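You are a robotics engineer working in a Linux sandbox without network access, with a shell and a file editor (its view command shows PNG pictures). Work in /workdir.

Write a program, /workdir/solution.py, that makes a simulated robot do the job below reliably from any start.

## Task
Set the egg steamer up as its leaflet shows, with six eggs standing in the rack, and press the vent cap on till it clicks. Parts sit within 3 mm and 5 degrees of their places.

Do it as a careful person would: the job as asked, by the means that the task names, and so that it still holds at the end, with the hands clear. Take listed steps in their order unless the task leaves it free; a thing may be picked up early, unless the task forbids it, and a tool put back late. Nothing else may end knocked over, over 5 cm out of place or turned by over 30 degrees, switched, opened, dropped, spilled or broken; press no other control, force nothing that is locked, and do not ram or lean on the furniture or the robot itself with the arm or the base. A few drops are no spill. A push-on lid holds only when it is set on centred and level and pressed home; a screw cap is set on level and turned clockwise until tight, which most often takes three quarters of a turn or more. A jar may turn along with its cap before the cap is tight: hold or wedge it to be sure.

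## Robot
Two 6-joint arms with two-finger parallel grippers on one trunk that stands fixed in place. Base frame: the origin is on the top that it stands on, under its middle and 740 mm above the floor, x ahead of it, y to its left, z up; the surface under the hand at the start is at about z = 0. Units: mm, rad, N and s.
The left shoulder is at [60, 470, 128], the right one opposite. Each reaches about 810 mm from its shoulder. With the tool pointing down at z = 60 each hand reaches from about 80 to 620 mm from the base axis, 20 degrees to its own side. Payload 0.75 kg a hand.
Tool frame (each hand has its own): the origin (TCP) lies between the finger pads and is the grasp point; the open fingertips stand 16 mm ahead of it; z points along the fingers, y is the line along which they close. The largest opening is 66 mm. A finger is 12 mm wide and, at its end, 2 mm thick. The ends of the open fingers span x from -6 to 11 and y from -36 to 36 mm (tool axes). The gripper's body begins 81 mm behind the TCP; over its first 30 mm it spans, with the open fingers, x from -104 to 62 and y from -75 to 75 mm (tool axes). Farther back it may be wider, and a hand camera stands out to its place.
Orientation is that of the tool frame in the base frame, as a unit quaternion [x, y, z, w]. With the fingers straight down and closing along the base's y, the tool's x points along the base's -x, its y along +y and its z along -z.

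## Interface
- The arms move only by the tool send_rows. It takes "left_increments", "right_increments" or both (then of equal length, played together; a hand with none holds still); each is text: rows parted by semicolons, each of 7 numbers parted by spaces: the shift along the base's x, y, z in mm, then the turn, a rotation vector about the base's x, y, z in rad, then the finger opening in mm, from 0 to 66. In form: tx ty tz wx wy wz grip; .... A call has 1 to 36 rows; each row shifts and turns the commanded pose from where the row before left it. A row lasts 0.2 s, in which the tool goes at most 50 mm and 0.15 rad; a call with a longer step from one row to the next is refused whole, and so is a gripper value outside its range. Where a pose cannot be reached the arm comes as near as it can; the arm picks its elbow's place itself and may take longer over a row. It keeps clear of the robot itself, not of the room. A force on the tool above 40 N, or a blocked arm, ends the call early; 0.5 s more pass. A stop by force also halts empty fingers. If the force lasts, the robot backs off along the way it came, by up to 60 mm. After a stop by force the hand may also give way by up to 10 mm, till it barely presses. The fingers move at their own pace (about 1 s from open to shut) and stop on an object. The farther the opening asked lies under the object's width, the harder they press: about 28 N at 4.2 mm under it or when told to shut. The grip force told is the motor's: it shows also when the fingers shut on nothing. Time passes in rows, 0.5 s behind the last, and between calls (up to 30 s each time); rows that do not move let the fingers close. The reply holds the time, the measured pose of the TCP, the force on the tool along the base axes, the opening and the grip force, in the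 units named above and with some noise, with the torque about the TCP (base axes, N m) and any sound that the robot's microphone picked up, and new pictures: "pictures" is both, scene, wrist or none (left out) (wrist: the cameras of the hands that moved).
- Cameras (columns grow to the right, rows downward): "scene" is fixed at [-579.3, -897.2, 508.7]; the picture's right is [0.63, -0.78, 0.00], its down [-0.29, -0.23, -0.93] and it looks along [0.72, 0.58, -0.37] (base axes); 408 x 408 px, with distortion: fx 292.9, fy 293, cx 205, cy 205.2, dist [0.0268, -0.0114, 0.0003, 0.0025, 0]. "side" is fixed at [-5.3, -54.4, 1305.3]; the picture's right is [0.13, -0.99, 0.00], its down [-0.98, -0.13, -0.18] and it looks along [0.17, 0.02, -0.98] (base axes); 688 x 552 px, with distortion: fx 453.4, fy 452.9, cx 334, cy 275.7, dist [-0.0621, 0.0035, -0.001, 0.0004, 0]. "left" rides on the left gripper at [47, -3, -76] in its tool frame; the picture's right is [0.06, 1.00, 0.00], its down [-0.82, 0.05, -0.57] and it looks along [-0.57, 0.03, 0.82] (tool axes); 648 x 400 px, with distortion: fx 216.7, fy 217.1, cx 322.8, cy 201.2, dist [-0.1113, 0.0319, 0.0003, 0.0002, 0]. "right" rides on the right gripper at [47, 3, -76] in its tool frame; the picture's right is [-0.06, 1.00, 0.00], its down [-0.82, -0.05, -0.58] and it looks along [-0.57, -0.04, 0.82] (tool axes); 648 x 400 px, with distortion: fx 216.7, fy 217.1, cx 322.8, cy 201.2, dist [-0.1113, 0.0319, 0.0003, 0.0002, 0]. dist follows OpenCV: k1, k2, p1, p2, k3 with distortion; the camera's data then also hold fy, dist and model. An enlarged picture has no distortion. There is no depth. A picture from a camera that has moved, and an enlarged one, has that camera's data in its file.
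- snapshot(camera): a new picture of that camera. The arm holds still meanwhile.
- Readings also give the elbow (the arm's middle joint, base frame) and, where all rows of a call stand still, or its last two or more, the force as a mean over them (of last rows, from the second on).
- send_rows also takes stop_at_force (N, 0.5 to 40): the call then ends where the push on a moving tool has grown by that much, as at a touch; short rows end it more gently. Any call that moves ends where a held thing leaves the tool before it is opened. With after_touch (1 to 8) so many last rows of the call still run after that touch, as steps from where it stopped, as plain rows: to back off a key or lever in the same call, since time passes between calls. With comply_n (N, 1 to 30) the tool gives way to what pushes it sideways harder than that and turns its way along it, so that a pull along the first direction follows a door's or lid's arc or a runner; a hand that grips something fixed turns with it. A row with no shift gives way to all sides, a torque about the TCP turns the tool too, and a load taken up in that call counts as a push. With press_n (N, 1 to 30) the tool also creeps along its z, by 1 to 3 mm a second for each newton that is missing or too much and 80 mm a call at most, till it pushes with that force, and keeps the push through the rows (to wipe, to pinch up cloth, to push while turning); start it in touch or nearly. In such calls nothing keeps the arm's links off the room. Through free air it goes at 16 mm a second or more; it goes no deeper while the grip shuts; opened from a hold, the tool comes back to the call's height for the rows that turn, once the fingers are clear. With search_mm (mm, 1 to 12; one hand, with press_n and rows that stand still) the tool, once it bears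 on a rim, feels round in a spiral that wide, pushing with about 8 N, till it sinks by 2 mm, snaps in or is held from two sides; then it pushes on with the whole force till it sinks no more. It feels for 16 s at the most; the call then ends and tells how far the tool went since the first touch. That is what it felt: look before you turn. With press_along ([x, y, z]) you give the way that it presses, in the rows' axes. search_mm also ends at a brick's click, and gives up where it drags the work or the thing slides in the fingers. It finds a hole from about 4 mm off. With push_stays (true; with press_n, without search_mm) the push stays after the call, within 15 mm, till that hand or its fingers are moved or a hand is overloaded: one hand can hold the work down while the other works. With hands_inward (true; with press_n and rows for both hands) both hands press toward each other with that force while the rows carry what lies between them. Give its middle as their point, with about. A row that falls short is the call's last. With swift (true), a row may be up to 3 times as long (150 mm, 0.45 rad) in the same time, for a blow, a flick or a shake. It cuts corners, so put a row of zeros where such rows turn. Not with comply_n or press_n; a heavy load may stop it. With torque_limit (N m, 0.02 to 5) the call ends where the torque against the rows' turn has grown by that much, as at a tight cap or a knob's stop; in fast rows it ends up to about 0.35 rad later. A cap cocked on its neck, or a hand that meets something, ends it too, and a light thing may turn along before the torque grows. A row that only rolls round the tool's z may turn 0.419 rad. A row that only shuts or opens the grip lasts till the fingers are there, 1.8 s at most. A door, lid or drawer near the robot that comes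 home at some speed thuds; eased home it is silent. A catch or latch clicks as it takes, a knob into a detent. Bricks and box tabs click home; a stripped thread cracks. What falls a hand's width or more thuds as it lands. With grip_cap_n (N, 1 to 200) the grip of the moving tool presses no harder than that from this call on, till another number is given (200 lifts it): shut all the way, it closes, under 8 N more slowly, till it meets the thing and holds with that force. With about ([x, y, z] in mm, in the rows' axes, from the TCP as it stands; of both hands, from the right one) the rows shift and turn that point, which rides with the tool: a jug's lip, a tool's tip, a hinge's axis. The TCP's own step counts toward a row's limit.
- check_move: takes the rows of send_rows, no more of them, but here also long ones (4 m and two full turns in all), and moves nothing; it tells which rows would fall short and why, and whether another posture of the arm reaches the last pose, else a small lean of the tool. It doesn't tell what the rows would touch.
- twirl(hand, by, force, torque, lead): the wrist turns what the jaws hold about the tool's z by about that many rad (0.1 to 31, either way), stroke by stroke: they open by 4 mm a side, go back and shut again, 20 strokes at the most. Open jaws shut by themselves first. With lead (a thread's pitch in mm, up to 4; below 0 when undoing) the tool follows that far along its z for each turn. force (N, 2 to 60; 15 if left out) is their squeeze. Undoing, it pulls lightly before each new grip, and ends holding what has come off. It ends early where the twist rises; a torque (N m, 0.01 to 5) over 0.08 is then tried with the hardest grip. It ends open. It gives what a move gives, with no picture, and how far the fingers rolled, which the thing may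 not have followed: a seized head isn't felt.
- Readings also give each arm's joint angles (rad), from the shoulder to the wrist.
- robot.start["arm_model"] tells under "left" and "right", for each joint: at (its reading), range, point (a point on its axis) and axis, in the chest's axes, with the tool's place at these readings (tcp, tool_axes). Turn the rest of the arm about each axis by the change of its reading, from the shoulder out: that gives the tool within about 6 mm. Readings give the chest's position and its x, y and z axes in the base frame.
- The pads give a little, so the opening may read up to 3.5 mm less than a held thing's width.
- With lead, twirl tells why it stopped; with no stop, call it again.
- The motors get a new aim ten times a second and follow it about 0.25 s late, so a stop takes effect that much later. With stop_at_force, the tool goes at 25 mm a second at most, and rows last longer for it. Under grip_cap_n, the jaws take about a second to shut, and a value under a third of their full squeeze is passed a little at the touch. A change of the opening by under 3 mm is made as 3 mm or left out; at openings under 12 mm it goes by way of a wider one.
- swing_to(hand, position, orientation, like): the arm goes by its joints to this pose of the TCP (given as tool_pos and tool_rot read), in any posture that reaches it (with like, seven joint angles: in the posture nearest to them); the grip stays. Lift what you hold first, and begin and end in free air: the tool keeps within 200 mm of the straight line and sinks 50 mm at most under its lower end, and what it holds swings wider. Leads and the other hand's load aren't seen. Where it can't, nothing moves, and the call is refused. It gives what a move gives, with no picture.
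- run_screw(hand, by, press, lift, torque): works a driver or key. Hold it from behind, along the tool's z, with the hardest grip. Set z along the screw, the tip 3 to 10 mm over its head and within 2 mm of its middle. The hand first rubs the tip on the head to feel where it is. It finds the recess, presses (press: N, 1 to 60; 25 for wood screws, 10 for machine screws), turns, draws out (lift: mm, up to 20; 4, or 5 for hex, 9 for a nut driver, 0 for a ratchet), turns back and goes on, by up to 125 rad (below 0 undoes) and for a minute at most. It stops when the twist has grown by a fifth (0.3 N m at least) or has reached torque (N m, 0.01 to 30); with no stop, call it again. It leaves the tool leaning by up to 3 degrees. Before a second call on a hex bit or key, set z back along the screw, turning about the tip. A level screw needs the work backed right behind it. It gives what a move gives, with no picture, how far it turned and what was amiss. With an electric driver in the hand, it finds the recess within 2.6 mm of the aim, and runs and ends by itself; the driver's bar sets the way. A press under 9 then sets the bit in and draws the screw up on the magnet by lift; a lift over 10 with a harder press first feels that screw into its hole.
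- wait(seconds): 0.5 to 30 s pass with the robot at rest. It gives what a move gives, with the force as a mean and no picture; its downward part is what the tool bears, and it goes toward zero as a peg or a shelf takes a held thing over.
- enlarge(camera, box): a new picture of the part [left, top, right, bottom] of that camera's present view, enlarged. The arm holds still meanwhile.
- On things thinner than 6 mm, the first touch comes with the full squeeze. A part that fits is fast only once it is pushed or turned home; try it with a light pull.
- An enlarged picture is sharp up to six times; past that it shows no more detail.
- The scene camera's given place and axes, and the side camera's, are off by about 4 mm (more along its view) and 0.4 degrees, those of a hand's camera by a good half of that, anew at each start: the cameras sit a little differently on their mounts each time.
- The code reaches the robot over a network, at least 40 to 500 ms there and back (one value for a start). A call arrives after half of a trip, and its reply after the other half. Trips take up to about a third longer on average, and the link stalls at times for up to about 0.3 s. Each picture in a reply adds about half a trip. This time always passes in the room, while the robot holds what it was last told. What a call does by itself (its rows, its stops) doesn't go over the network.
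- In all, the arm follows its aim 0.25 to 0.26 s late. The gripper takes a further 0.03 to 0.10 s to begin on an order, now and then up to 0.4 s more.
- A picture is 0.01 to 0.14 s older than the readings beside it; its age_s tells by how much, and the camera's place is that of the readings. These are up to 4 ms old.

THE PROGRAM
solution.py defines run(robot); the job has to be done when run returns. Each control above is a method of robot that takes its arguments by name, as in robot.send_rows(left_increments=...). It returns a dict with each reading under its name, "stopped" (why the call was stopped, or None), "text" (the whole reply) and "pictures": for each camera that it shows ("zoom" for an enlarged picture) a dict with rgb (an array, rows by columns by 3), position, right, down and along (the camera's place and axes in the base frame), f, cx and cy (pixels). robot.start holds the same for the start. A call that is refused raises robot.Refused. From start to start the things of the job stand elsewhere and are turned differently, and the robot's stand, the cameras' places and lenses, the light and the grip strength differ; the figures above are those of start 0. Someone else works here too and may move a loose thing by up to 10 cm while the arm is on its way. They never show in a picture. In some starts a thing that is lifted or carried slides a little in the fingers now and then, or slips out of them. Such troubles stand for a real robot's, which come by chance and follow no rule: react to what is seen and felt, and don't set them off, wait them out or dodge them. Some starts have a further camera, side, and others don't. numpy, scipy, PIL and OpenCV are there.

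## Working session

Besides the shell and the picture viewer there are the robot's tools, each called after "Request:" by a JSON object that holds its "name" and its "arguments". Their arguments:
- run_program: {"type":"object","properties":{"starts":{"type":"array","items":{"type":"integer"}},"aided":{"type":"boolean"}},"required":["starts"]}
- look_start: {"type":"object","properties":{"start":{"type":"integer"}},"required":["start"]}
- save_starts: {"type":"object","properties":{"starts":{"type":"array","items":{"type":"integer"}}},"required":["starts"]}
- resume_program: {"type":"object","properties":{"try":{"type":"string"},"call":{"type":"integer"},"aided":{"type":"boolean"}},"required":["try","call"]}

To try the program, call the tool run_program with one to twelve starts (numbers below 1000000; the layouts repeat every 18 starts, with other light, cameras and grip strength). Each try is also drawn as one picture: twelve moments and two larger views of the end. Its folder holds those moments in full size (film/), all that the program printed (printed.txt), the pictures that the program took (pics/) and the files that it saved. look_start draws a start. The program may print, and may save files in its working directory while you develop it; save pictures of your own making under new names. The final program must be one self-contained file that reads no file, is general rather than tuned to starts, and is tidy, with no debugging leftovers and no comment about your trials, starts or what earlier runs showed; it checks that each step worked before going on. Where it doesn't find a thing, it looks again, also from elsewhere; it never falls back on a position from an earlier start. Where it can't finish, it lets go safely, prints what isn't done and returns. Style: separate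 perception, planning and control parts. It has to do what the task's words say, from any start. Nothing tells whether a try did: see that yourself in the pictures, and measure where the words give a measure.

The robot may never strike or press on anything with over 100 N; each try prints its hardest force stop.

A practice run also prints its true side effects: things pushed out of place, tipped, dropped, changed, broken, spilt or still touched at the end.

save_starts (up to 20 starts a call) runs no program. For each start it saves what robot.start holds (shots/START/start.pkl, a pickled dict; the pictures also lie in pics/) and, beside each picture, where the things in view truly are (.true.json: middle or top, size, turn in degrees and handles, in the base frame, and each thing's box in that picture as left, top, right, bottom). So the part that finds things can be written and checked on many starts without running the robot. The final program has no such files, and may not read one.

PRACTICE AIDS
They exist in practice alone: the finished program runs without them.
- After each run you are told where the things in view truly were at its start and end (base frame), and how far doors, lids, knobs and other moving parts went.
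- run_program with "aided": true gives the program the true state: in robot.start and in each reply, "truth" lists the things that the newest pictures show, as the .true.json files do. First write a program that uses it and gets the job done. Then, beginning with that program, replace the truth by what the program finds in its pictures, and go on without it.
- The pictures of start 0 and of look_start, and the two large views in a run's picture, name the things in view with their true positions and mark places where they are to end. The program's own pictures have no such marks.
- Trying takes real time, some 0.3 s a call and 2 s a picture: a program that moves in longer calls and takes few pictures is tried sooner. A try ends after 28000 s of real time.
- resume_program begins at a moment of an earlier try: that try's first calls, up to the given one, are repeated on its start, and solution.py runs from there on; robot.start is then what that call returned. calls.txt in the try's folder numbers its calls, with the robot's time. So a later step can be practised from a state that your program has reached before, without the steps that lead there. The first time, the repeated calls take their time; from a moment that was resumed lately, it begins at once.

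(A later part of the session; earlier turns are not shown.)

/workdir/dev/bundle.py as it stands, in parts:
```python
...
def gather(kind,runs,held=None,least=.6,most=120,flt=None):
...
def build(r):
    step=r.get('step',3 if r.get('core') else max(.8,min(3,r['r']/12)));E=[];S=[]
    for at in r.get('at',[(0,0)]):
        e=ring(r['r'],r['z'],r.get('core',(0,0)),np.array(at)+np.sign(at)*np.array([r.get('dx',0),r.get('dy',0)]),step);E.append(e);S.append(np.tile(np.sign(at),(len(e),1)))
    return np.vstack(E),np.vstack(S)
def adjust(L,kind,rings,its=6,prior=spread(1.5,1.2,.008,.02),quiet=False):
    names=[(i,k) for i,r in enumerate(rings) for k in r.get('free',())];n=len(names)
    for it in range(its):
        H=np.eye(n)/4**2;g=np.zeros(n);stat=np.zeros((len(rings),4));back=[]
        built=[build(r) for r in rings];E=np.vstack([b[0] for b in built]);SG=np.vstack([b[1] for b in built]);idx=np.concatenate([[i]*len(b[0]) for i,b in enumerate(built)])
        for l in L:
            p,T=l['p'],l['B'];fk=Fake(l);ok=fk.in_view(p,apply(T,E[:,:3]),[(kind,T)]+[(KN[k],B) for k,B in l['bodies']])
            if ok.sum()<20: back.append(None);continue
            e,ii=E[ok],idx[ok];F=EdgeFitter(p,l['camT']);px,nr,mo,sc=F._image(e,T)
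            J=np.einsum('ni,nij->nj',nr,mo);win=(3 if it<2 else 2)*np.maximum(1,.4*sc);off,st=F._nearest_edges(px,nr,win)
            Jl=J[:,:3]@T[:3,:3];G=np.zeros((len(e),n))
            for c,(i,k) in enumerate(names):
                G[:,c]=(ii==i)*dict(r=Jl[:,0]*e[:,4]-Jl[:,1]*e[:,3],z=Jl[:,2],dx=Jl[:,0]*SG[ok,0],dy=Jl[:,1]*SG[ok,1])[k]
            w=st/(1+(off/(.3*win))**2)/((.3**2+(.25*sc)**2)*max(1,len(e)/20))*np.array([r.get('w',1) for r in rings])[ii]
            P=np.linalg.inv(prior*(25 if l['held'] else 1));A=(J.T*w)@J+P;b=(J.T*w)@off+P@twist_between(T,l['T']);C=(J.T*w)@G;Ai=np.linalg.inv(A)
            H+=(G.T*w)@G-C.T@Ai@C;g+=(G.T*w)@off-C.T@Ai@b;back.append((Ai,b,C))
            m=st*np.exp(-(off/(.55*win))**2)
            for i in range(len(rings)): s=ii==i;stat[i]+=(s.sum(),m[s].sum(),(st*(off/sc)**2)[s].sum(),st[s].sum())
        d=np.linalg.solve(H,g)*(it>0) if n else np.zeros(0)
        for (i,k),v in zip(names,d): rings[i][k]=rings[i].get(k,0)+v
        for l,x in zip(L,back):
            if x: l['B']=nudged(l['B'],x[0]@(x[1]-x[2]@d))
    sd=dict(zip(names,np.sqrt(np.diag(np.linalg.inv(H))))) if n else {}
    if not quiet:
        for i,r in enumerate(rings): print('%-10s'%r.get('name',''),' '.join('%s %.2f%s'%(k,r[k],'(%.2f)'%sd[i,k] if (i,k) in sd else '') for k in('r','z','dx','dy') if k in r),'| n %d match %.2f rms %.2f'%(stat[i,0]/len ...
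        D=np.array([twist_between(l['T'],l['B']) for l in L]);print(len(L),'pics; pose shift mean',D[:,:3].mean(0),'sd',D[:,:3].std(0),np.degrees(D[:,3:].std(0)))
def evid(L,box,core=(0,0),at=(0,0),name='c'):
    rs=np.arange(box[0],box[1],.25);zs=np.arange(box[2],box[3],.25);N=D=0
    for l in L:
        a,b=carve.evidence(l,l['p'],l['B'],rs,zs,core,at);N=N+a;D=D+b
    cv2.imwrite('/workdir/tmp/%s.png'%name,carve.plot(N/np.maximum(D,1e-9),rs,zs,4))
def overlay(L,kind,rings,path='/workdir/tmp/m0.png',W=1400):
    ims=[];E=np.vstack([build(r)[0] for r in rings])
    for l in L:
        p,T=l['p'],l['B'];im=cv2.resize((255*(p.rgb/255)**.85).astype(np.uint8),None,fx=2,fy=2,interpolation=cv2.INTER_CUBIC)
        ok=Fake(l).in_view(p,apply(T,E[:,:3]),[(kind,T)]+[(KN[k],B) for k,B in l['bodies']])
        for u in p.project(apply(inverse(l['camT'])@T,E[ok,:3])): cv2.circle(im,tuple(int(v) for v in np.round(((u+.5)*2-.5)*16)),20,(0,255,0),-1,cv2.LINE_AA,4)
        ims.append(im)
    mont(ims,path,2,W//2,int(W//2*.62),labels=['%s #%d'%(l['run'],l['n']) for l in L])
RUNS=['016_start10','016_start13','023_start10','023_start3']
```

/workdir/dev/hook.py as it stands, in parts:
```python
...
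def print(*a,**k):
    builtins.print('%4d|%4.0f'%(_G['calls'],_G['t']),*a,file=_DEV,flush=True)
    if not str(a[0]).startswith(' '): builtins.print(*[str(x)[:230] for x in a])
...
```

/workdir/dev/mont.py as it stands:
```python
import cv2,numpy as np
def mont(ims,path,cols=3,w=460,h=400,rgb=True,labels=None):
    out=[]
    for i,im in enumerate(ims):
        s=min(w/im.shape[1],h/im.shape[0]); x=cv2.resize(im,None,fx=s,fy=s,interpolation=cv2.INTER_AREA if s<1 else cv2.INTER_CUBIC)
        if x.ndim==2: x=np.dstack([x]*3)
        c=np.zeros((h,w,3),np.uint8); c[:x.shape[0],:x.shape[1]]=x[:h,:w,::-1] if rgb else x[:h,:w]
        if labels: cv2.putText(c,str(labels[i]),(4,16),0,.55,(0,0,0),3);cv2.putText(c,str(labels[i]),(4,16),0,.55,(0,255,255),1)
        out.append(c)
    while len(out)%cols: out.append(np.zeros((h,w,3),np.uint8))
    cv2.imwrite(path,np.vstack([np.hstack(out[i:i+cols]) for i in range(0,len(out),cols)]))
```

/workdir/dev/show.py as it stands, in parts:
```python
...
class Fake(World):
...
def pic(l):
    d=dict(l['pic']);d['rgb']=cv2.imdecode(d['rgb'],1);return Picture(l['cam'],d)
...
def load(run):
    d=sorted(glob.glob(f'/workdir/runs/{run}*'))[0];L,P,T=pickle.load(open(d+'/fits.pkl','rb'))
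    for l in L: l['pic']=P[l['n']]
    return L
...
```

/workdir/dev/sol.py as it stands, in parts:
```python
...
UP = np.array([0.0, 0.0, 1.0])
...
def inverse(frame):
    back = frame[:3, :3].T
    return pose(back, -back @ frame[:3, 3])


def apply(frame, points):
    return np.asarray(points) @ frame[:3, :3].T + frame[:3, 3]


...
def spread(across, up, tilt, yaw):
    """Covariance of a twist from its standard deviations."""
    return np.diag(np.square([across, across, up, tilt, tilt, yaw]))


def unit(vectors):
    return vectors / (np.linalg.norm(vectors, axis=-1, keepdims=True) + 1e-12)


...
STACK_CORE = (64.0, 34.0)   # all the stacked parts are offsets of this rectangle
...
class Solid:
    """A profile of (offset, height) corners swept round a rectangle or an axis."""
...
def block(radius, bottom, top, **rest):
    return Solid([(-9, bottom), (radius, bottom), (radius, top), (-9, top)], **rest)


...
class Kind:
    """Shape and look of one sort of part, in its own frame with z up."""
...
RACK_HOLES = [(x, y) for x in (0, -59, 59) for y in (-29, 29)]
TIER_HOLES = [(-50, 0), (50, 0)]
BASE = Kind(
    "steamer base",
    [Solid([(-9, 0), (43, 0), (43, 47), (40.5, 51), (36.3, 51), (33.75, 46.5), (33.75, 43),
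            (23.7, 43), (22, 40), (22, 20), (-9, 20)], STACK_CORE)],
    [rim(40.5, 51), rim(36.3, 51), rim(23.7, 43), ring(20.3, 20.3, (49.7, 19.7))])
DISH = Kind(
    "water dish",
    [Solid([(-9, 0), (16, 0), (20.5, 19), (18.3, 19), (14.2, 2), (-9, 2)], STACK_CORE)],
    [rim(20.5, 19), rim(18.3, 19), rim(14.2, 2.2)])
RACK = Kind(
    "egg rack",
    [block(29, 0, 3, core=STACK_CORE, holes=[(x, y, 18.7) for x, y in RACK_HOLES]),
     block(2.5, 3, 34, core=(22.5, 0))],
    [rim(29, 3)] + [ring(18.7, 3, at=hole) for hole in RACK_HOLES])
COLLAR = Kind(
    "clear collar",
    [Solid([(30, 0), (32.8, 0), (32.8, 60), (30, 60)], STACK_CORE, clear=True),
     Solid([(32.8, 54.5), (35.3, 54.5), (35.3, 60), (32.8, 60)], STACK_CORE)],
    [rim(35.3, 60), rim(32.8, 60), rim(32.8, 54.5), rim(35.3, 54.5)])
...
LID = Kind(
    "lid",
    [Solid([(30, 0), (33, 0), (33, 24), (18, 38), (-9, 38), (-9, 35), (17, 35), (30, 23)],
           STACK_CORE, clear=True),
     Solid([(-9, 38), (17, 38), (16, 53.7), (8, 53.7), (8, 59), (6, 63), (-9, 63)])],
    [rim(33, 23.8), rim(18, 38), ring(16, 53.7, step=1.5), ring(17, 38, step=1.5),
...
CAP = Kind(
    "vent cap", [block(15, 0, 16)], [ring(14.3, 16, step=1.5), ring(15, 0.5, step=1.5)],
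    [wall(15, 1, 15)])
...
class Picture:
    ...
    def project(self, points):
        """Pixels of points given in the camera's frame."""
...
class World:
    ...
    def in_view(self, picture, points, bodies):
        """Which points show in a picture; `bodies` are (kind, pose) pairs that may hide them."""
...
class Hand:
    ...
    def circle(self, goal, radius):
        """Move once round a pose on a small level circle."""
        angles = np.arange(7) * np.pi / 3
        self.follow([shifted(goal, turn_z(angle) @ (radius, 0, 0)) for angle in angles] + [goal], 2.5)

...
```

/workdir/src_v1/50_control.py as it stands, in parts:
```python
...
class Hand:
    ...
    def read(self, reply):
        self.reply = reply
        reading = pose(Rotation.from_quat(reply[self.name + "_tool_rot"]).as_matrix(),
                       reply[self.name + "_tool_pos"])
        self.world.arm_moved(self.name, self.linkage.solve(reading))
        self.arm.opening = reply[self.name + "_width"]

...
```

View /workdir/tmp/m2.png

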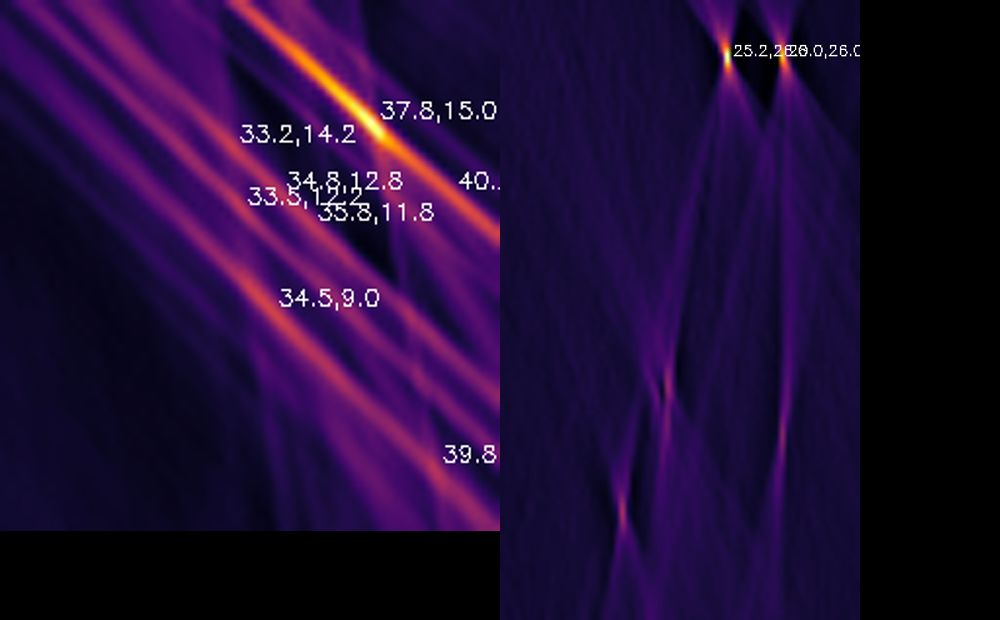

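```bash
cd /workdir && cat > tmp/b1.py <<'EOF'
import sys;sys.path.insert(0,'/workdir/dev')
from bundle import *
small=[(x,y) for x in(-16,16) for y in(-46,46)]
K=Kind("upper tier",[Solid([(-9,7),(27,7),(27,0),(29,0),(29,7),(37.5,7),(37.5,15),(35,15),(35,11),(30,11),(30,9.6),(-9,9.6)],STACK_CORE,holes=[(x,y,25) for x,y in TIER_HOLES]+[(x,y,4) for x,y in small]),block(2.5,8,35,core=(0,22.5))])
L=[l for l in load('023_start10') if l['kind']=='upper tier' and l['T'] is not None and l['cam']=='right' and l['known']]
print([(l['n'],round(l['score'],2),l['held'],round(l['camT'][2,3]-l['T'][2,3])) for l in L if l['n']<150 or 280<l['n']<300])
L=[[l for l in L if l['n']==n][0] for n in map(int,sys.argv[1:])]
for l in L: l['p']=pic(l);l['B']=l['T'].copy();l['run']=''
R=[dict(name='rim',r=37.6,z=15,core=STACK_CORE),
   dict(name='hole top',r=25.3,z=10,at=TIER_HOLES),
   dict(name='hole bot',r=25,z=7,at=TIER_HOLES),
   dict(name='small top',r=4.1,z=10,at=small),
   dict(name='small bot',r=4,z=7,at=small)]
if L:
  adjust(L,K,R,4,prior=spread(3,3,.03,.03))
  l=L[0];p,T=l['p'],l['B'];k=2
  im=cv2.resize((255*(p.rgb/255)**.85).astype(np.uint8),None,fx=k,fy=k,interpolation=cv2.INTER_CUBIC)
  for r,c in zip(R,[(0,255,0),(255,0,0),(0,0,255),(255,0,0),(0,0,255)]):
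    E=build(r)[0];ok=Fake(l).in_view(p,apply(T,E[:,:3]),[(K,T)])
    for u in p.project(apply(inverse(l['camT'])@T,E[ok,:3])): cv2.circle(im,tuple(int(v) for v in np.round(((u+.5)*k-.5)*16)),16,c,-1,cv2.LINE_AA,4)
  cv2.imwrite('tmp/m0.png',im[...,::-1]);print(im.shape)
EOF
python tmp/b1.py
```

```text
[(74, np.float64(0.82), False, 339), (76, np.float64(0.86), False, 294), (100, np.float64(0.63), False, 192), (100, np.float64(0.77), False, 191), (103, np.float64(0.04), False, 130), (103, np.float64(0.06), False, 130), (107, np.float64(0.72), False, 390), (109, np.float64(0.7), False, 195), (109, np.float64(0.77), False, 194), (112, np.float64(0.76), False, 132), (112, np.float64(0.75), False, 131), (116, np.float64(0.77), True, 104), (116, np.float64(0.76), True, 103), (118, np.float64(0.64), True, 104), (118, np.float64(0.75), True, 104), (120, np.float64(0.74), True, 104), (120, np.float64(0.74), True, 104), (124, np.float64(0.69), True, 103), (124, np.float64(0.74), True, 104), (128, np.float64(0.75), False, 200), (128, np.float64(0.76), False, 200), (131, np.float64(0.75), False, 195), (131, np.float64(0.75), False, 195), (134, np.float64(0.79), False, 130), (134, np.float64(0.8), False, 130), (138, np.float64(0.72), True, 107), (138, np.float64(0.72), True, 107), (140, np.float64(0.71), True, 107), (140, np.float64(0.71), True, 107), (142, np.float64(0.73), True, 107), (142, np.float64(0.73), True, 107), (145, np.float64(0.72), True, 107), (145, np.float64(0.73), True, 106), (149, np.float64(0.76), False, 199), (149, np.float64(0.6), False, 201), (291, np.float64(0.81), False, 180), (291, np.float64(0.82), False, 180), (293, np.float64(0.81), False, 126), (293, np.float64(0.82), False, 126), (298, np.float64(0.8), False, 110), (298, np.float64(0.81), False, 110)]
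```

```bash
cd /workdir && python tmp/b1.py 112 | tail -7
```

```text
rim        r 37.60 z 15.00 | n 85 match 0.83 rms 0.23
hole top   r 25.30 z 10.00 | n 92 match 0.63 rms 0.29
hole bot   r 25.00 z 7.00 | n 93 match 0.68 rms 0.29
small top  r 4.10 z 10.00 | n 128 match 0.46 rms 0.49
small bot  r 4.00 z 7.00 | n 98 match 0.39 rms 0.52
1 pics; pose shift mean [-0.01 -0.08 -0.1 ] sd [0. 0. 0.] [0. 0. 0.]
(796, 1296, 3)
```

View /workdir/tmp/m0.png

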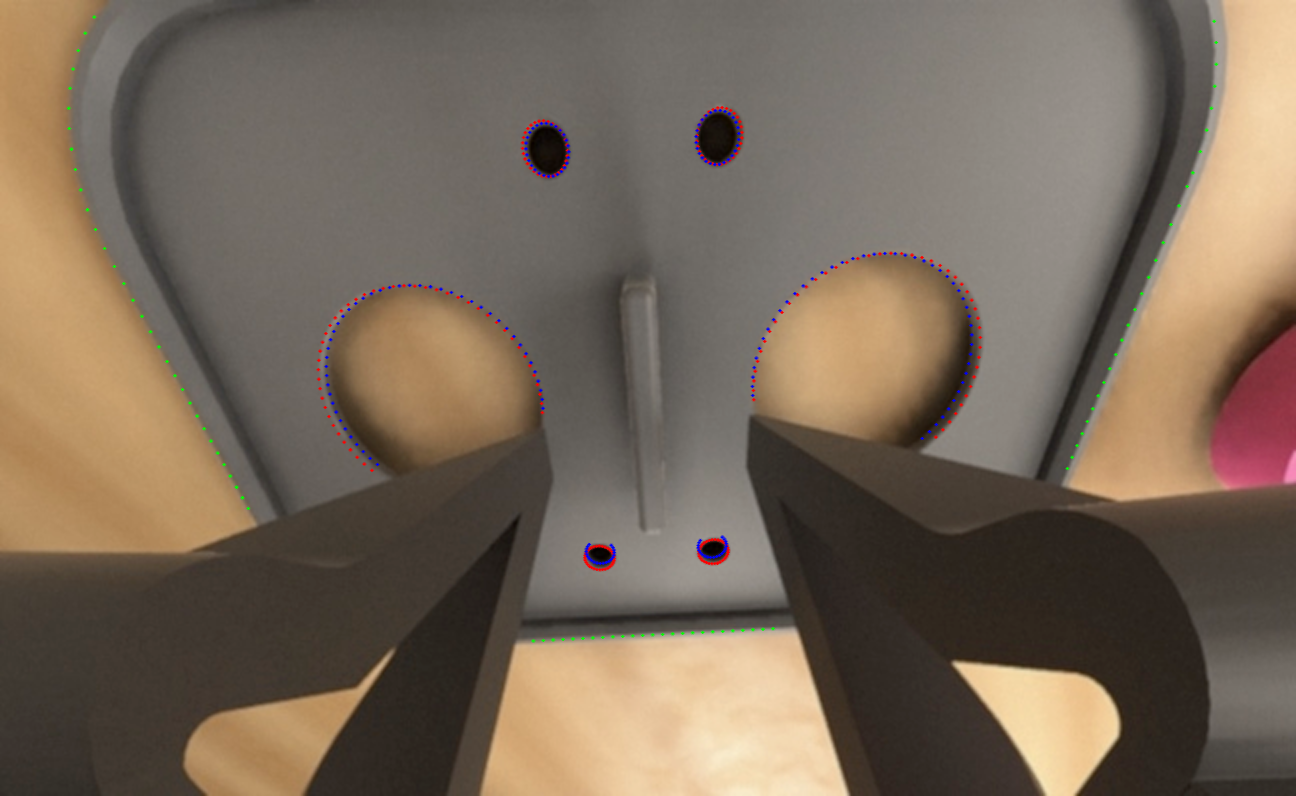

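```bash
cd /workdir && python - <<'EOF'
s=open('dev/bundle.py').read()
s=s.replace("            if ok.sum()<20: back.append(None);continue\n","            ok&=facing(E,idx,rings,apply(inverse(T),l['camT'][:3,3]))\n            if ok.sum()<20: back.append(None);continue\n")
s=s.replace("def adjust(","def facing(E,idx,rings,eye):\n    f=np.array([r.get('foot',0) for r in rings])[idx];return (f==0)|(f*(np.cross(E[:,3:],UP)*unit(eye-E[:,:3])).sum(1)>.1)\ndef adjust(")
s=s.replace("ims=[];E=np.vstack([build(r)[0] for r in rings])","ims=[];E=np.vstack([build(r)[0] for r in rings]);idx=np.concatenate([[i]*len(build(r)[0]) for i,r in enumerate(rings)])")
s=s.replace("        for u in p.project(apply(inverse(l['camT'])@T,E[ok,:3]))","        ok&=facing(E,idx,rings,apply(inverse(T),l['camT'][:3,3]))\n        for u in p.project(apply(inverse(l['camT'])@T,E[ok,:3]))")
open('dev/bundle.py','w').write(s)
EOF
cat > tmp/b1.py <<'EOF'
import sys;sys.path.insert(0,'/workdir/dev')
from bundle import *
small=[(x,y) for x in(-16,16) for y in(-46,46)]
K=Kind("upper tier",[Solid([(-9,7),(27,7),(27,0),(29,0),(29,7),(37.5,7),(37.5,15),(35,15),(35,11),(33,9),(-9,9)],STACK_CORE,holes=[(x,y,25) for x,y in TIER_HOLES]+[(x,y,4) for x,y in small]),block(2.5,8,35,core=(0,22.5))])
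L=gather('upper tier',RUNS,most=60,flt=lambda l:not any(k=='omelette cup' and B[2,3]>50 for k,B in l['bodies']) and l['camT'][2,3]-l['T'][2,3]<230)
for l in L: l['bodies']=[]
R=[dict(name='rim',r=37.5,z=15,core=STACK_CORE,free=('r',)),
   dict(name='hole top',r=25.1,z=9.3,at=TIER_HOLES,free=('r','z')),
   dict(name='hole bot',r=25,z=7,at=TIER_HOLES,free=('r','z'),foot=-1),
   dict(name='small top',r=4,z=9.3,at=small,free=('r','z','dx','dy'),step=1.5),
   dict(name='small bot',r=4,z=7,at=small,free=('r','z','dx','dy'),foot=-1,step=1.5)]
adjust(L,K,R,12,prior=spread(3,2,.02,.03))
evid(L[:30],(26,42,2,19),STACK_CORE,name='c1')
overlay(L[:4],K,R,'/workdir/tmp/m1.png')
EOF
cat > tmp/b2.py <<'EOF'
import sys;sys.path.insert(0,'/workdir/dev')
from bundle import *
L=gather('egg rack',RUNS+['016_start0','016_start1','016_start7','016_start3'],most=70,flt=lambda l:not any(k=='egg' and B[2,3]>50 for k,B in l['bodies']) and l['camT'][2,3]-l['T'][2,3]<230)
for l in L: l['bodies']=[b for b in l['bodies'] if b[0]=='steamer base']
R=[dict(name='rim',r=29,z=3,core=STACK_CORE,free=('r',)),
   dict(name='rim bot',r=29,z=0,core=STACK_CORE,free=('r','z'),foot=1),
   dict(name='hole top',r=18.7,z=3,at=RACK_HOLES,free=('r','z','dx','dy')),
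   dict(name='hole bot',r=18.5,z=0,at=RACK_HOLES,free=('r','z','dx','dy'),foot=-1)]
adjust(L,RACK,R,12,prior=spread(3,2,.02,.03))
overlay(L[:4],RACK,R,'/workdir/tmp/m2.png')
EOF
(python tmp/b1.py > tmp/b1.txt &) ; python tmp/b2.py; sleep 30; cat tmp/b1.txt
```

```text
rim        r 28.97(0.12) z 3.00 | n 83 match 0.90 rms 0.15
rim bot    r 29.00(4.00) z 0.00(4.00) | n 0 match 0.00 rms 0.00
hole top   r 18.53(0.04) z 3.01(0.21) dx 0.13(0.13) dy 0.05(0.07) | n 247 match 0.80 rms 0.26
hole bot   r 18.71(0.07) z -0.41(0.23) dx 0.10(0.13) dy 0.07(0.08) | n 111 match 0.66 rms 0.38
70 pics; pose shift mean [-0.06 -0.06 -0.02] sd [0.09 0.09 0.09] [0.12 0.13 0.07]
```

```bash
cd /workdir && sleep 20; cat tmp/b1.txt
```

```text
rim        r 37.49(0.09) z 15.00 | n 86 match 0.77 rms 0.26
hole top   r 25.36(0.03) z 9.45(0.10) | n 106 match 0.67 rms 0.31
hole bot   r 25.04(0.08) z 6.36(0.14) | n 53 match 0.64 rms 0.38
small top  r 3.67(0.03) z 8.91(0.25) dx -0.29(0.05) dy -0.20(0.06) | n 45 match 0.72 rms 0.33
small bot  r 3.84(0.13) z 6.64(0.38) dx -0.08(0.11) dy -0.10(0.11) | n 16 match 0.78 rms 0.27
60 pics; pose shift mean [ 0.06 -0.04  0.13] sd [0.16 0.19 0.37] [0.47 0.23 0.18]
   r 37.50 z 15.00  0.61
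   r 35.50 z 17.00  0.42
   r 36.25 z 11.00  0.33
   r 33.00 z 14.25  0.32
   r 34.50 z 17.75  0.32
   r 35.00 z 12.25  0.31
   r 36.75 z 6.50  0.30
   r 35.50 z 7.75  0.30
   r 33.50 z 9.75  0.28
```

View /workdir/tmp/m1.png

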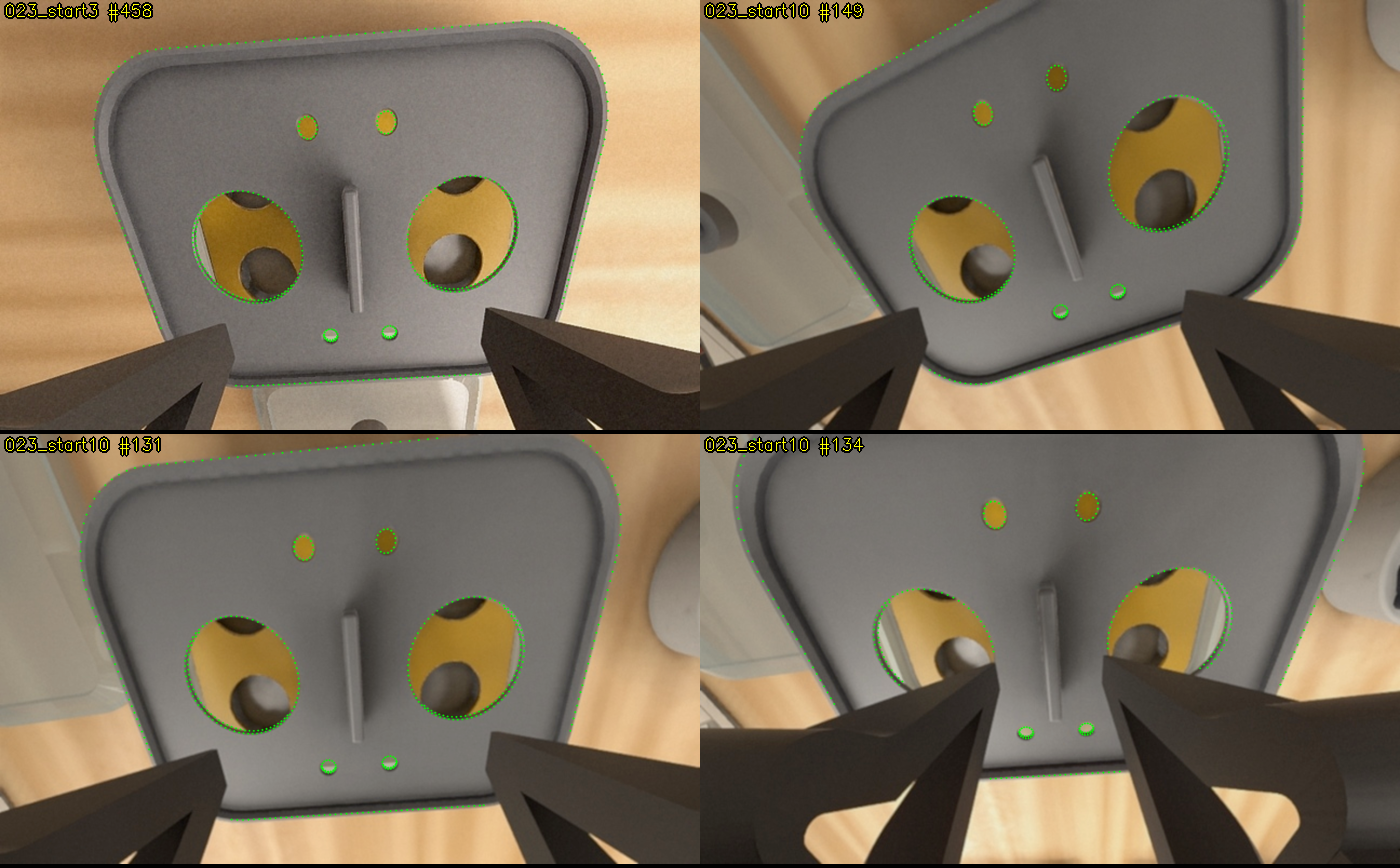

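```bash
cd /workdir && cat > tmp/b1.py <<'EOF'
import sys;sys.path.insert(0,'/workdir/dev')
from bundle import *
ALL=RUNS+['016_start0','016_start1','016_start7','016_start3'];C=STACK_CORE;near=lambda l:l['camT'][2,3]-l['T'][2,3]<260
print('LID');L=gather('lid',ALL,most=50,least=.5,flt=lambda l:l['camT'][2,3]-l['T'][2,3]<330)
R=[dict(name='shoulder',r=33,z=23.8,core=C,free=('z',)),dict(name='top',r=18,z=38,core=C,free=('r','z')),dict(name='knob',r=16,z=53.7,free=('r','z')),dict(name='knobfoot',r=17,z=38,free=('r','z'),foot=1),dict(name='hole',r=4,z=63,free=('r',))]
adjust(L,LID,R,8,prior=spread(2,1,.006,.03));print(np.round([l['camT'][2,3]-l['T'][2,3] for l in L]))
evid(L[:25],(10,40,-3,42),C,name='c1');evid(L[:25],(1,24,34,66),name='c2');overlay(sorted(L,key=lambda l:l['camT'][2,3]-l['T'][2,3])[::max(1,len(L)//5)][:4],LID,R,'/workdir/tmp/m1.png')
print('CAP');L=gather('vent cap',ALL,most=50,least=.5)
R=[dict(name='top',r=14.3,z=16,free=('r',)),dict(name='foot',r=15,z=.5,free=('r','z'),foot=1)]
adjust(L,CAP,R,6,prior=spread(2,.6,.004,.03));evid(L[:25],(1,20,-3,20),name='c3');overlay(sorted(L,key=lambda l:l['camT'][2,3]-l['T'][2,3])[::max(1,len(L)//4)][:4],CAP,R,'/workdir/tmp/m2.png')
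EOF
cat > tmp/b2.py <<'EOF'
import sys;sys.path.insert(0,'/workdir/dev')
from bundle import *
ALL=RUNS+['016_start0','016_start1','016_start7','016_start3'];C=STACK_CORE;near=lambda l:l['camT'][2,3]-l['T'][2,3]<260
print('DISH');L=gather('water dish',ALL,most=40,flt=near)
R=[dict(name='rim',r=20.5,z=19),dict(name='in',r=18.3,z=19,free=('r','z')),dict(name='floor',r=14.2,z=2.2,free=('r','z'))]
for r in R: r['core']=C
adjust(L,DISH,R,8,prior=spread(2,1.5,.01,.03))
print('BASE');L=gather('steamer base',ALL,most=50,flt=near)
R=[dict(name='rim',r=40.5,z=51,core=C,free=('r',)),dict(name='in',r=36.3,z=51,core=C,free=('r','z')),dict(name='ledge',r=23.7,z=43,core=C,free=('r','z')),dict(name='plate',r=20.3,z=20.3,core=(49.7,19.7),free=('r','z'))]
adjust(L,BASE,R,8,prior=spread(2,1,.005,.03))
print('COLLAR');L=gather('clear collar',ALL,most=60,flt=lambda l:near(l) and not any(k=='upper tier' and B[2,3]>80 for k,B in l['bodies']))
R=[dict(name='out',r=35.3,z=60,free=('r',)),dict(name='in',r=32.8,z=60,free=('r','z')),dict(name='inbot',r=32.8,z=54.5,free=('r','z'),foot=-1),dict(name='outbot',r=35.3,z=54.5,free=('r','z'),foot=1)]
for r in R: r['core']=C
adjust(L,COLLAR,R,8,prior=spread(2,1.5,.01,.03));evid(L[:25],(26,40,48,64),C,name='c4');overlay(L[:4],COLLAR,R,'/workdir/tmp/m3.png')
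EOF
python tmp/b1.py > tmp/b1.txt & python tmp/b2.py; wait; cat tmp/b1.txt
```

```text
DISH
rim        r 20.50 z 19.00 | n 79 match 0.82 rms 0.21
in         r 18.05(0.04) z 18.99(0.05) | n 78 match 0.75 rms 0.19
floor      r 14.08(0.05) z 2.81(0.07) | n 79 match 0.56 rms 0.32
40 pics; pose shift mean [-0.11 -0.02  0.27] sd [0.66 0.53 0.41] [0.27 0.27 0.11]
BASE
rim        r 40.56(0.06) z 51.00 | n 141 match 0.89 rms 0.14
in         r 36.46(0.06) z 50.91(0.08) | n 139 match 0.76 rms 0.15
ledge      r 23.93(0.17) z 42.81(0.39) | n 18 match 0.64 rms 0.21
plate      r 20.49(0.35) z 20.53(1.29) | n 7 match 0.04 rms 0.65
50 pics; pose shift mean [ 0.02 -0.05 -0.12] sd [0.05 0.09 0.06] [0.03 0.03 0.04]
COLLAR
out        r 35.54(0.12) z 60.00 | n 109 match 0.83 rms 0.16
in         r 33.04(0.12) z 59.93(0.09) | n 109 match 0.61 rms 0.21
inbot      r 33.10(0.14) z 53.86(0.13) | n 84 match 0.77 rms 0.25
outbot     r 35.30(4.00) z 54.50(4.00) | n 0 match 0.00 rms 0.00
26 pics; pose shift mean [ 0.12  0.16 -0.21] sd [0.18 0.2  0.14] [0.09 0.09 0.02]
   r 35.50 z 60.00  0.75
   r 33.00 z 54.00  0.64
   r 33.00 z 60.00  0.55
   r 35.75 z 50.75  0.46
   r 30.00 z 60.00  0.44
   r 33.00 z 63.00  0.37
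   r 33.00 z 56.50  0.35
LID
shoulder   r 33.00 z 23.80(0.12) | n 134 match 0.64 rms 0.76
top        r 17.96(0.04) z 37.90(0.12) | n 117 match 0.60 rms 0.56
knob       r 15.87(0.04) z 53.65(0.11) | n 50 match 0.66 rms 0.53
knobfoot   r 16.82(0.10) z 37.72(0.22) | n 23 match 0.91 rms 0.32
hole       r 3.83(0.06) z 63.00 | n 21 match 0.74 rms 0.55
50 pics; pose shift mean [-0.01  0.03  0.24] sd [0.14 0.24 0.28] [0.1  0.11 0.21]
[252. 131. 179. 131. 231. 118. 154. 250. 245. 113. 294. 110. 251. 286. 108. 289. 296. 292. 272. 218. 106. 295. 164. 326. 196. 176. 113. 242. 254. 293. 175. 324. 114. 325. 301. 242. 276. 131. 299.
 294. 113. 232. 131. 182. 275. 320. 232. 159. 119. 257.]
   r 33.00 z 23.75  0.54
   r 18.00 z 37.75  0.54
   r 30.00 z 23.75  0.31
   r 16.50 z 34.75  0.26
   r 3.75 z 63.00  0.58
   r 16.00 z 53.75  0.55
   r 17.00 z 38.00  0.43
   r 6.25 z 62.75  0.40
CAP
top        r 14.21(0.03) z 16.00 | n 62 match 0.86 rms 0.16
foot       r 14.87(0.09) z 1.58(0.24) | n 13 match 0.84 rms 0.16
25 pics; pose shift mean [ 0.11 -0.18  0.31] sd [0.53 0.41 0.38] [0.23 0.21 0.92]
   r 14.25 z 16.00  0.56
```

```bash
cd /workdir && python - <<'EOF'
import cv2,numpy as np,sys
sys.path.insert(0,'dev')
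from mont import mont
ims=[cv2.imread('tmp/m%d.png'%i) for i in (1,2,3)]
out=[]
for im in ims:
    h,w=im.shape[:2];out+=[im[:h//2,:w//2],im[h//2:,w//2:]]
mont(out,'tmp/m0.png',2,660,410,rgb=False)
EOF
```

```text
(no output)
```

View /workdir/tmp/m0.png

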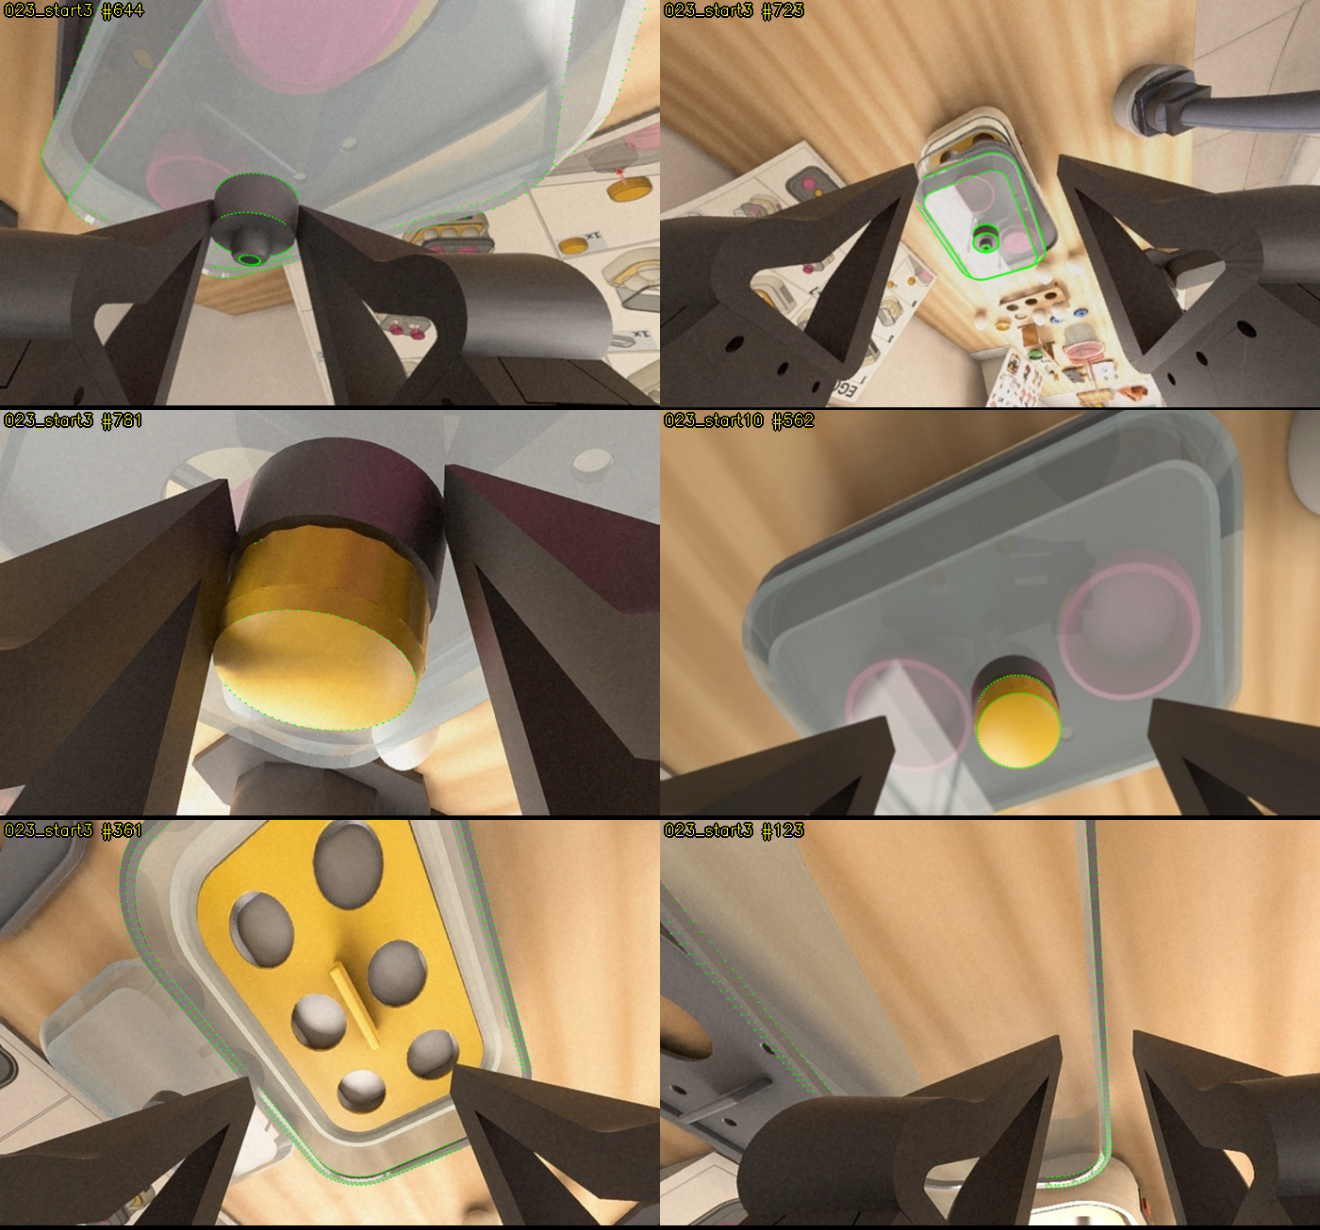

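```bash
cd /workdir && dev/lg 023_start3 100 600 'PLAN|Trying|SEATED|OFF|REPLY|misfit' | head -90
```

```text
 107 misfit rack [0.3 0.8] [0.3 0.1 0.4]
 111 SEATED rack [0.1 0.1 -0.1] [0.3 0.4] lean 0.3 yaw -0.2
 111 PLAN collar [250 -240 0] right cost 4.9 tilt 0.00 
 136 misfit collar [1.9 3.4] [-1 -1.2 2.6]
 138 misfit collar [2.1 3.7] [-1.6 -1.3 2.3]
 145 misfit collar [2.6 4.3] [-1.4 -1.2 2.5]
 147 misfit collar [1.6 2.1] [0.4 -1.3 1.3]
 154 misfit collar [2 3.2] [-1.3 -1.4 1.9]
 156 misfit collar [2.3 1.2] [1.1 -1.6 0.4]
 163 misfit collar [2.1 3.6] [-1.4 -1.5 2]
 165 misfit collar [2.3 1] [1.3 -1.6 0.3]
 169 OFF collar [-1.7 0 1.7] [1.8 3.2] lean 0.9 yaw 0.1
 169 Trying again, as the collar is not in its place.
 170 PLAN collar [286 -3 44] right cost 2.0 tilt 0.02 
 190 misfit collar [1.2 2.5] [0.3 -1 1.7]
 192 misfit collar [1.2 1.8] [0.6 -0.8 1.4]
 199 misfit collar [1.2 1.9] [0.6 -1 1.3]
 201 misfit collar [1 1.6] [0.5 -0.6 1.2]
 205 OFF collar [-0.6 0.3 1.9] [0.9 3.7] lean 1.1 yaw 0.2
 205 Trying again, as the collar is not in its place.
 206 PLAN collar [285 -2 45] right cost 2.0 tilt 0.02 
 226 misfit collar [1.6 1.5] [0.3 -1.5 0.9]
 226 misfit collar [1.6 1.5] [0.3 -1.5 0.9]
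 233 misfit collar [1.8 2] [0.7 -1.4 0.9]
 235 misfit collar [1.7 1.8] [0.1 -1.5 1.3]
 242 misfit collar [2.3 3.6] [1.7 -1 2.4]
 244 misfit collar [2.1 3.9] [1.5 -1 2.6]
 251 misfit collar [2.7 2.7] [1.9 -1 1.9]
 253 misfit collar [2.9 3.7] [2.2 -1.2 2.5]
 257 OFF collar [-1.2 0.5 3.5] [1.8 7.3] lean 2.3 yaw 0.6
 257 Trying again, as the collar is not in its place.
 258 PLAN collar [285 -3 46] right cost 2.2 tilt 0.04 
 278 misfit collar [1.5 4.4] [1.1 -0.9 3.5]
 280 misfit collar [1.6 4.5] [1.2 -0.6 3.4]
 287 misfit collar [1.5 4.7] [1.3 -0.6 3.5]
 289 misfit collar [1.1 4.3] [0.6 -0.6 3.2]
 296 misfit collar [1.2 4.3] [0.8 -0.8 3.3]
 298 misfit collar [1.4 4.3] [1.1 -0.7 3.3]
 305 misfit collar [1.9 4] [1.6 -0.7 2.8]
 307 misfit collar [2 4.5] [1.9 -0.7 3]
 311 OFF collar [-0.6 0.9 3.8] [1.1 7.9] lean 2.5 yaw 0.1
 311 Trying again, as the collar is not in its place.
 312 PLAN collar [285 -2 47] right cost 2.2 tilt 0.04 
 332 misfit collar [2.4 4.4] [0.3 -1.8 4.3]
 334 misfit collar [1.9 4.6] [0.2 -1.2 3.3]
 341 misfit collar [0.4 4.7] [-0.2 0.2 3.4]
 343 misfit collar [1.5 5.2] [1.4 -0.3 4.1]
 350 misfit collar [1 0.7] [-0.1 -0.9 -0.1]
 350 misfit collar [1 0.7] [-0.1 -0.9 -0.1]
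 357 misfit collar [0.9 1] [0.4 -0.8 -0.4]
 357 misfit collar [0.9 1] [0.4 -0.8 -0.4]
 361 SEATED collar [-0.5 0.4 0] [0.7 0.3] lean 0.2 yaw 0.0
 361 PLAN tier [436 -247 0] right cost 1.9 tilt 0.00 
 378 misfit tier [0.5 1.1] [-0.1 -0.3 1.6]
 382 OFF tier [-1.4 1.3 -1.2] [2.3 2.6] lean 1.0 yaw 0.4
 382 Trying again, as the tier is not in its place.
 383 PLAN tier [284 -3 95] right cost 2.2 tilt 0.02 
 403 misfit tier [0.3 0.9] [-0.1 0.1 1.5]
 407 OFF tier [-1.1 1 -1.9] [1.6 3.2] lean 0.9 yaw -0.1
 407 Trying again, as the tier is not in its place.
 408 PLAN tier [284 -3 95] right cost 2.2 tilt 0.02 
 423 misfit tier [0.3 1.1] [0 0.2 1.5]
 427 OFF tier [-1.2 0.9 -1.7] [1.5 3.2] lean 0.9 yaw 0.0
 427 Trying again, as the tier is not in its place.
 428 PLAN tier [285 -3 95] right cost 2.2 tilt 0.02 
 446 misfit tier [0.9 3] [0.5 -0.6 3.8]
 451 misfit tier [0.3 1.4] [-0.1 -0.3 0.7]
 455 OFF tier [-0.8 1.5 -1.8] [2 3.5] lean 0.9 yaw -0.3
 455 Trying again, as the tier is not in its place.
 456 PLAN tier [285 -3 96] right cost 2.3 tilt 0.02 
 475 misfit tier [0.7 1.8] [0.3 0.5 1.6]
 479 SEATED tier [-0.9 1.8 -1.3] [2.1 3.1] lean 1.0 yaw -0.1
 479 PLAN cup [107 -337 0] right cost 2.7 tilt 0.00 
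 497 misfit cup [0.1 1.2] [0 -0.1 2]
 501 OFF cup [-2.5 0.3 -2.8] [2.5 3.9] lean 2.2 yaw 0.0
 501 Trying again, as the cup is not in its place.
 502 PLAN cup [285 -55 98] right cost 3.5 tilt 0.05 
 520 misfit cup [1.8 0.4] [1.4 1.2 0.9]
 524 misfit cup [0.2 1.3] [0.2 -0.1 2.1]
 528 SEATED cup [0.9 -0.9 -0.1] [1.3 0.2] lean 0.2 yaw 0.0
 528 PLAN cup [313 -445 0] right cost 5.3 tilt 0.15 
 545 misfit cup [0.3 1.3] [0.3 -0.2 2.1]
 549 OFF cup [-4.2 -4.4 2.4] [6.1 5.9] lean 7.5 yaw 0.0
 549 Trying again, as the cup is not in its place.
 550 PLAN cup [289 44 102] left cost 6.7 tilt 0.11 
 569 misfit cup [3 8.1] [2.9 -1 8.8]
 576 misfit cup [4.4 5.6] [4.3 -0.9 6.2]
 583 misfit cup [5.5 10.5] [4.7 2.9 8.7]
 590 misfit cup [4.9 2.8] [4.6 -1.7 3.6]
 594 SEATED cup [0 0 0] [0 0] lean 0.0 yaw 0.0
```

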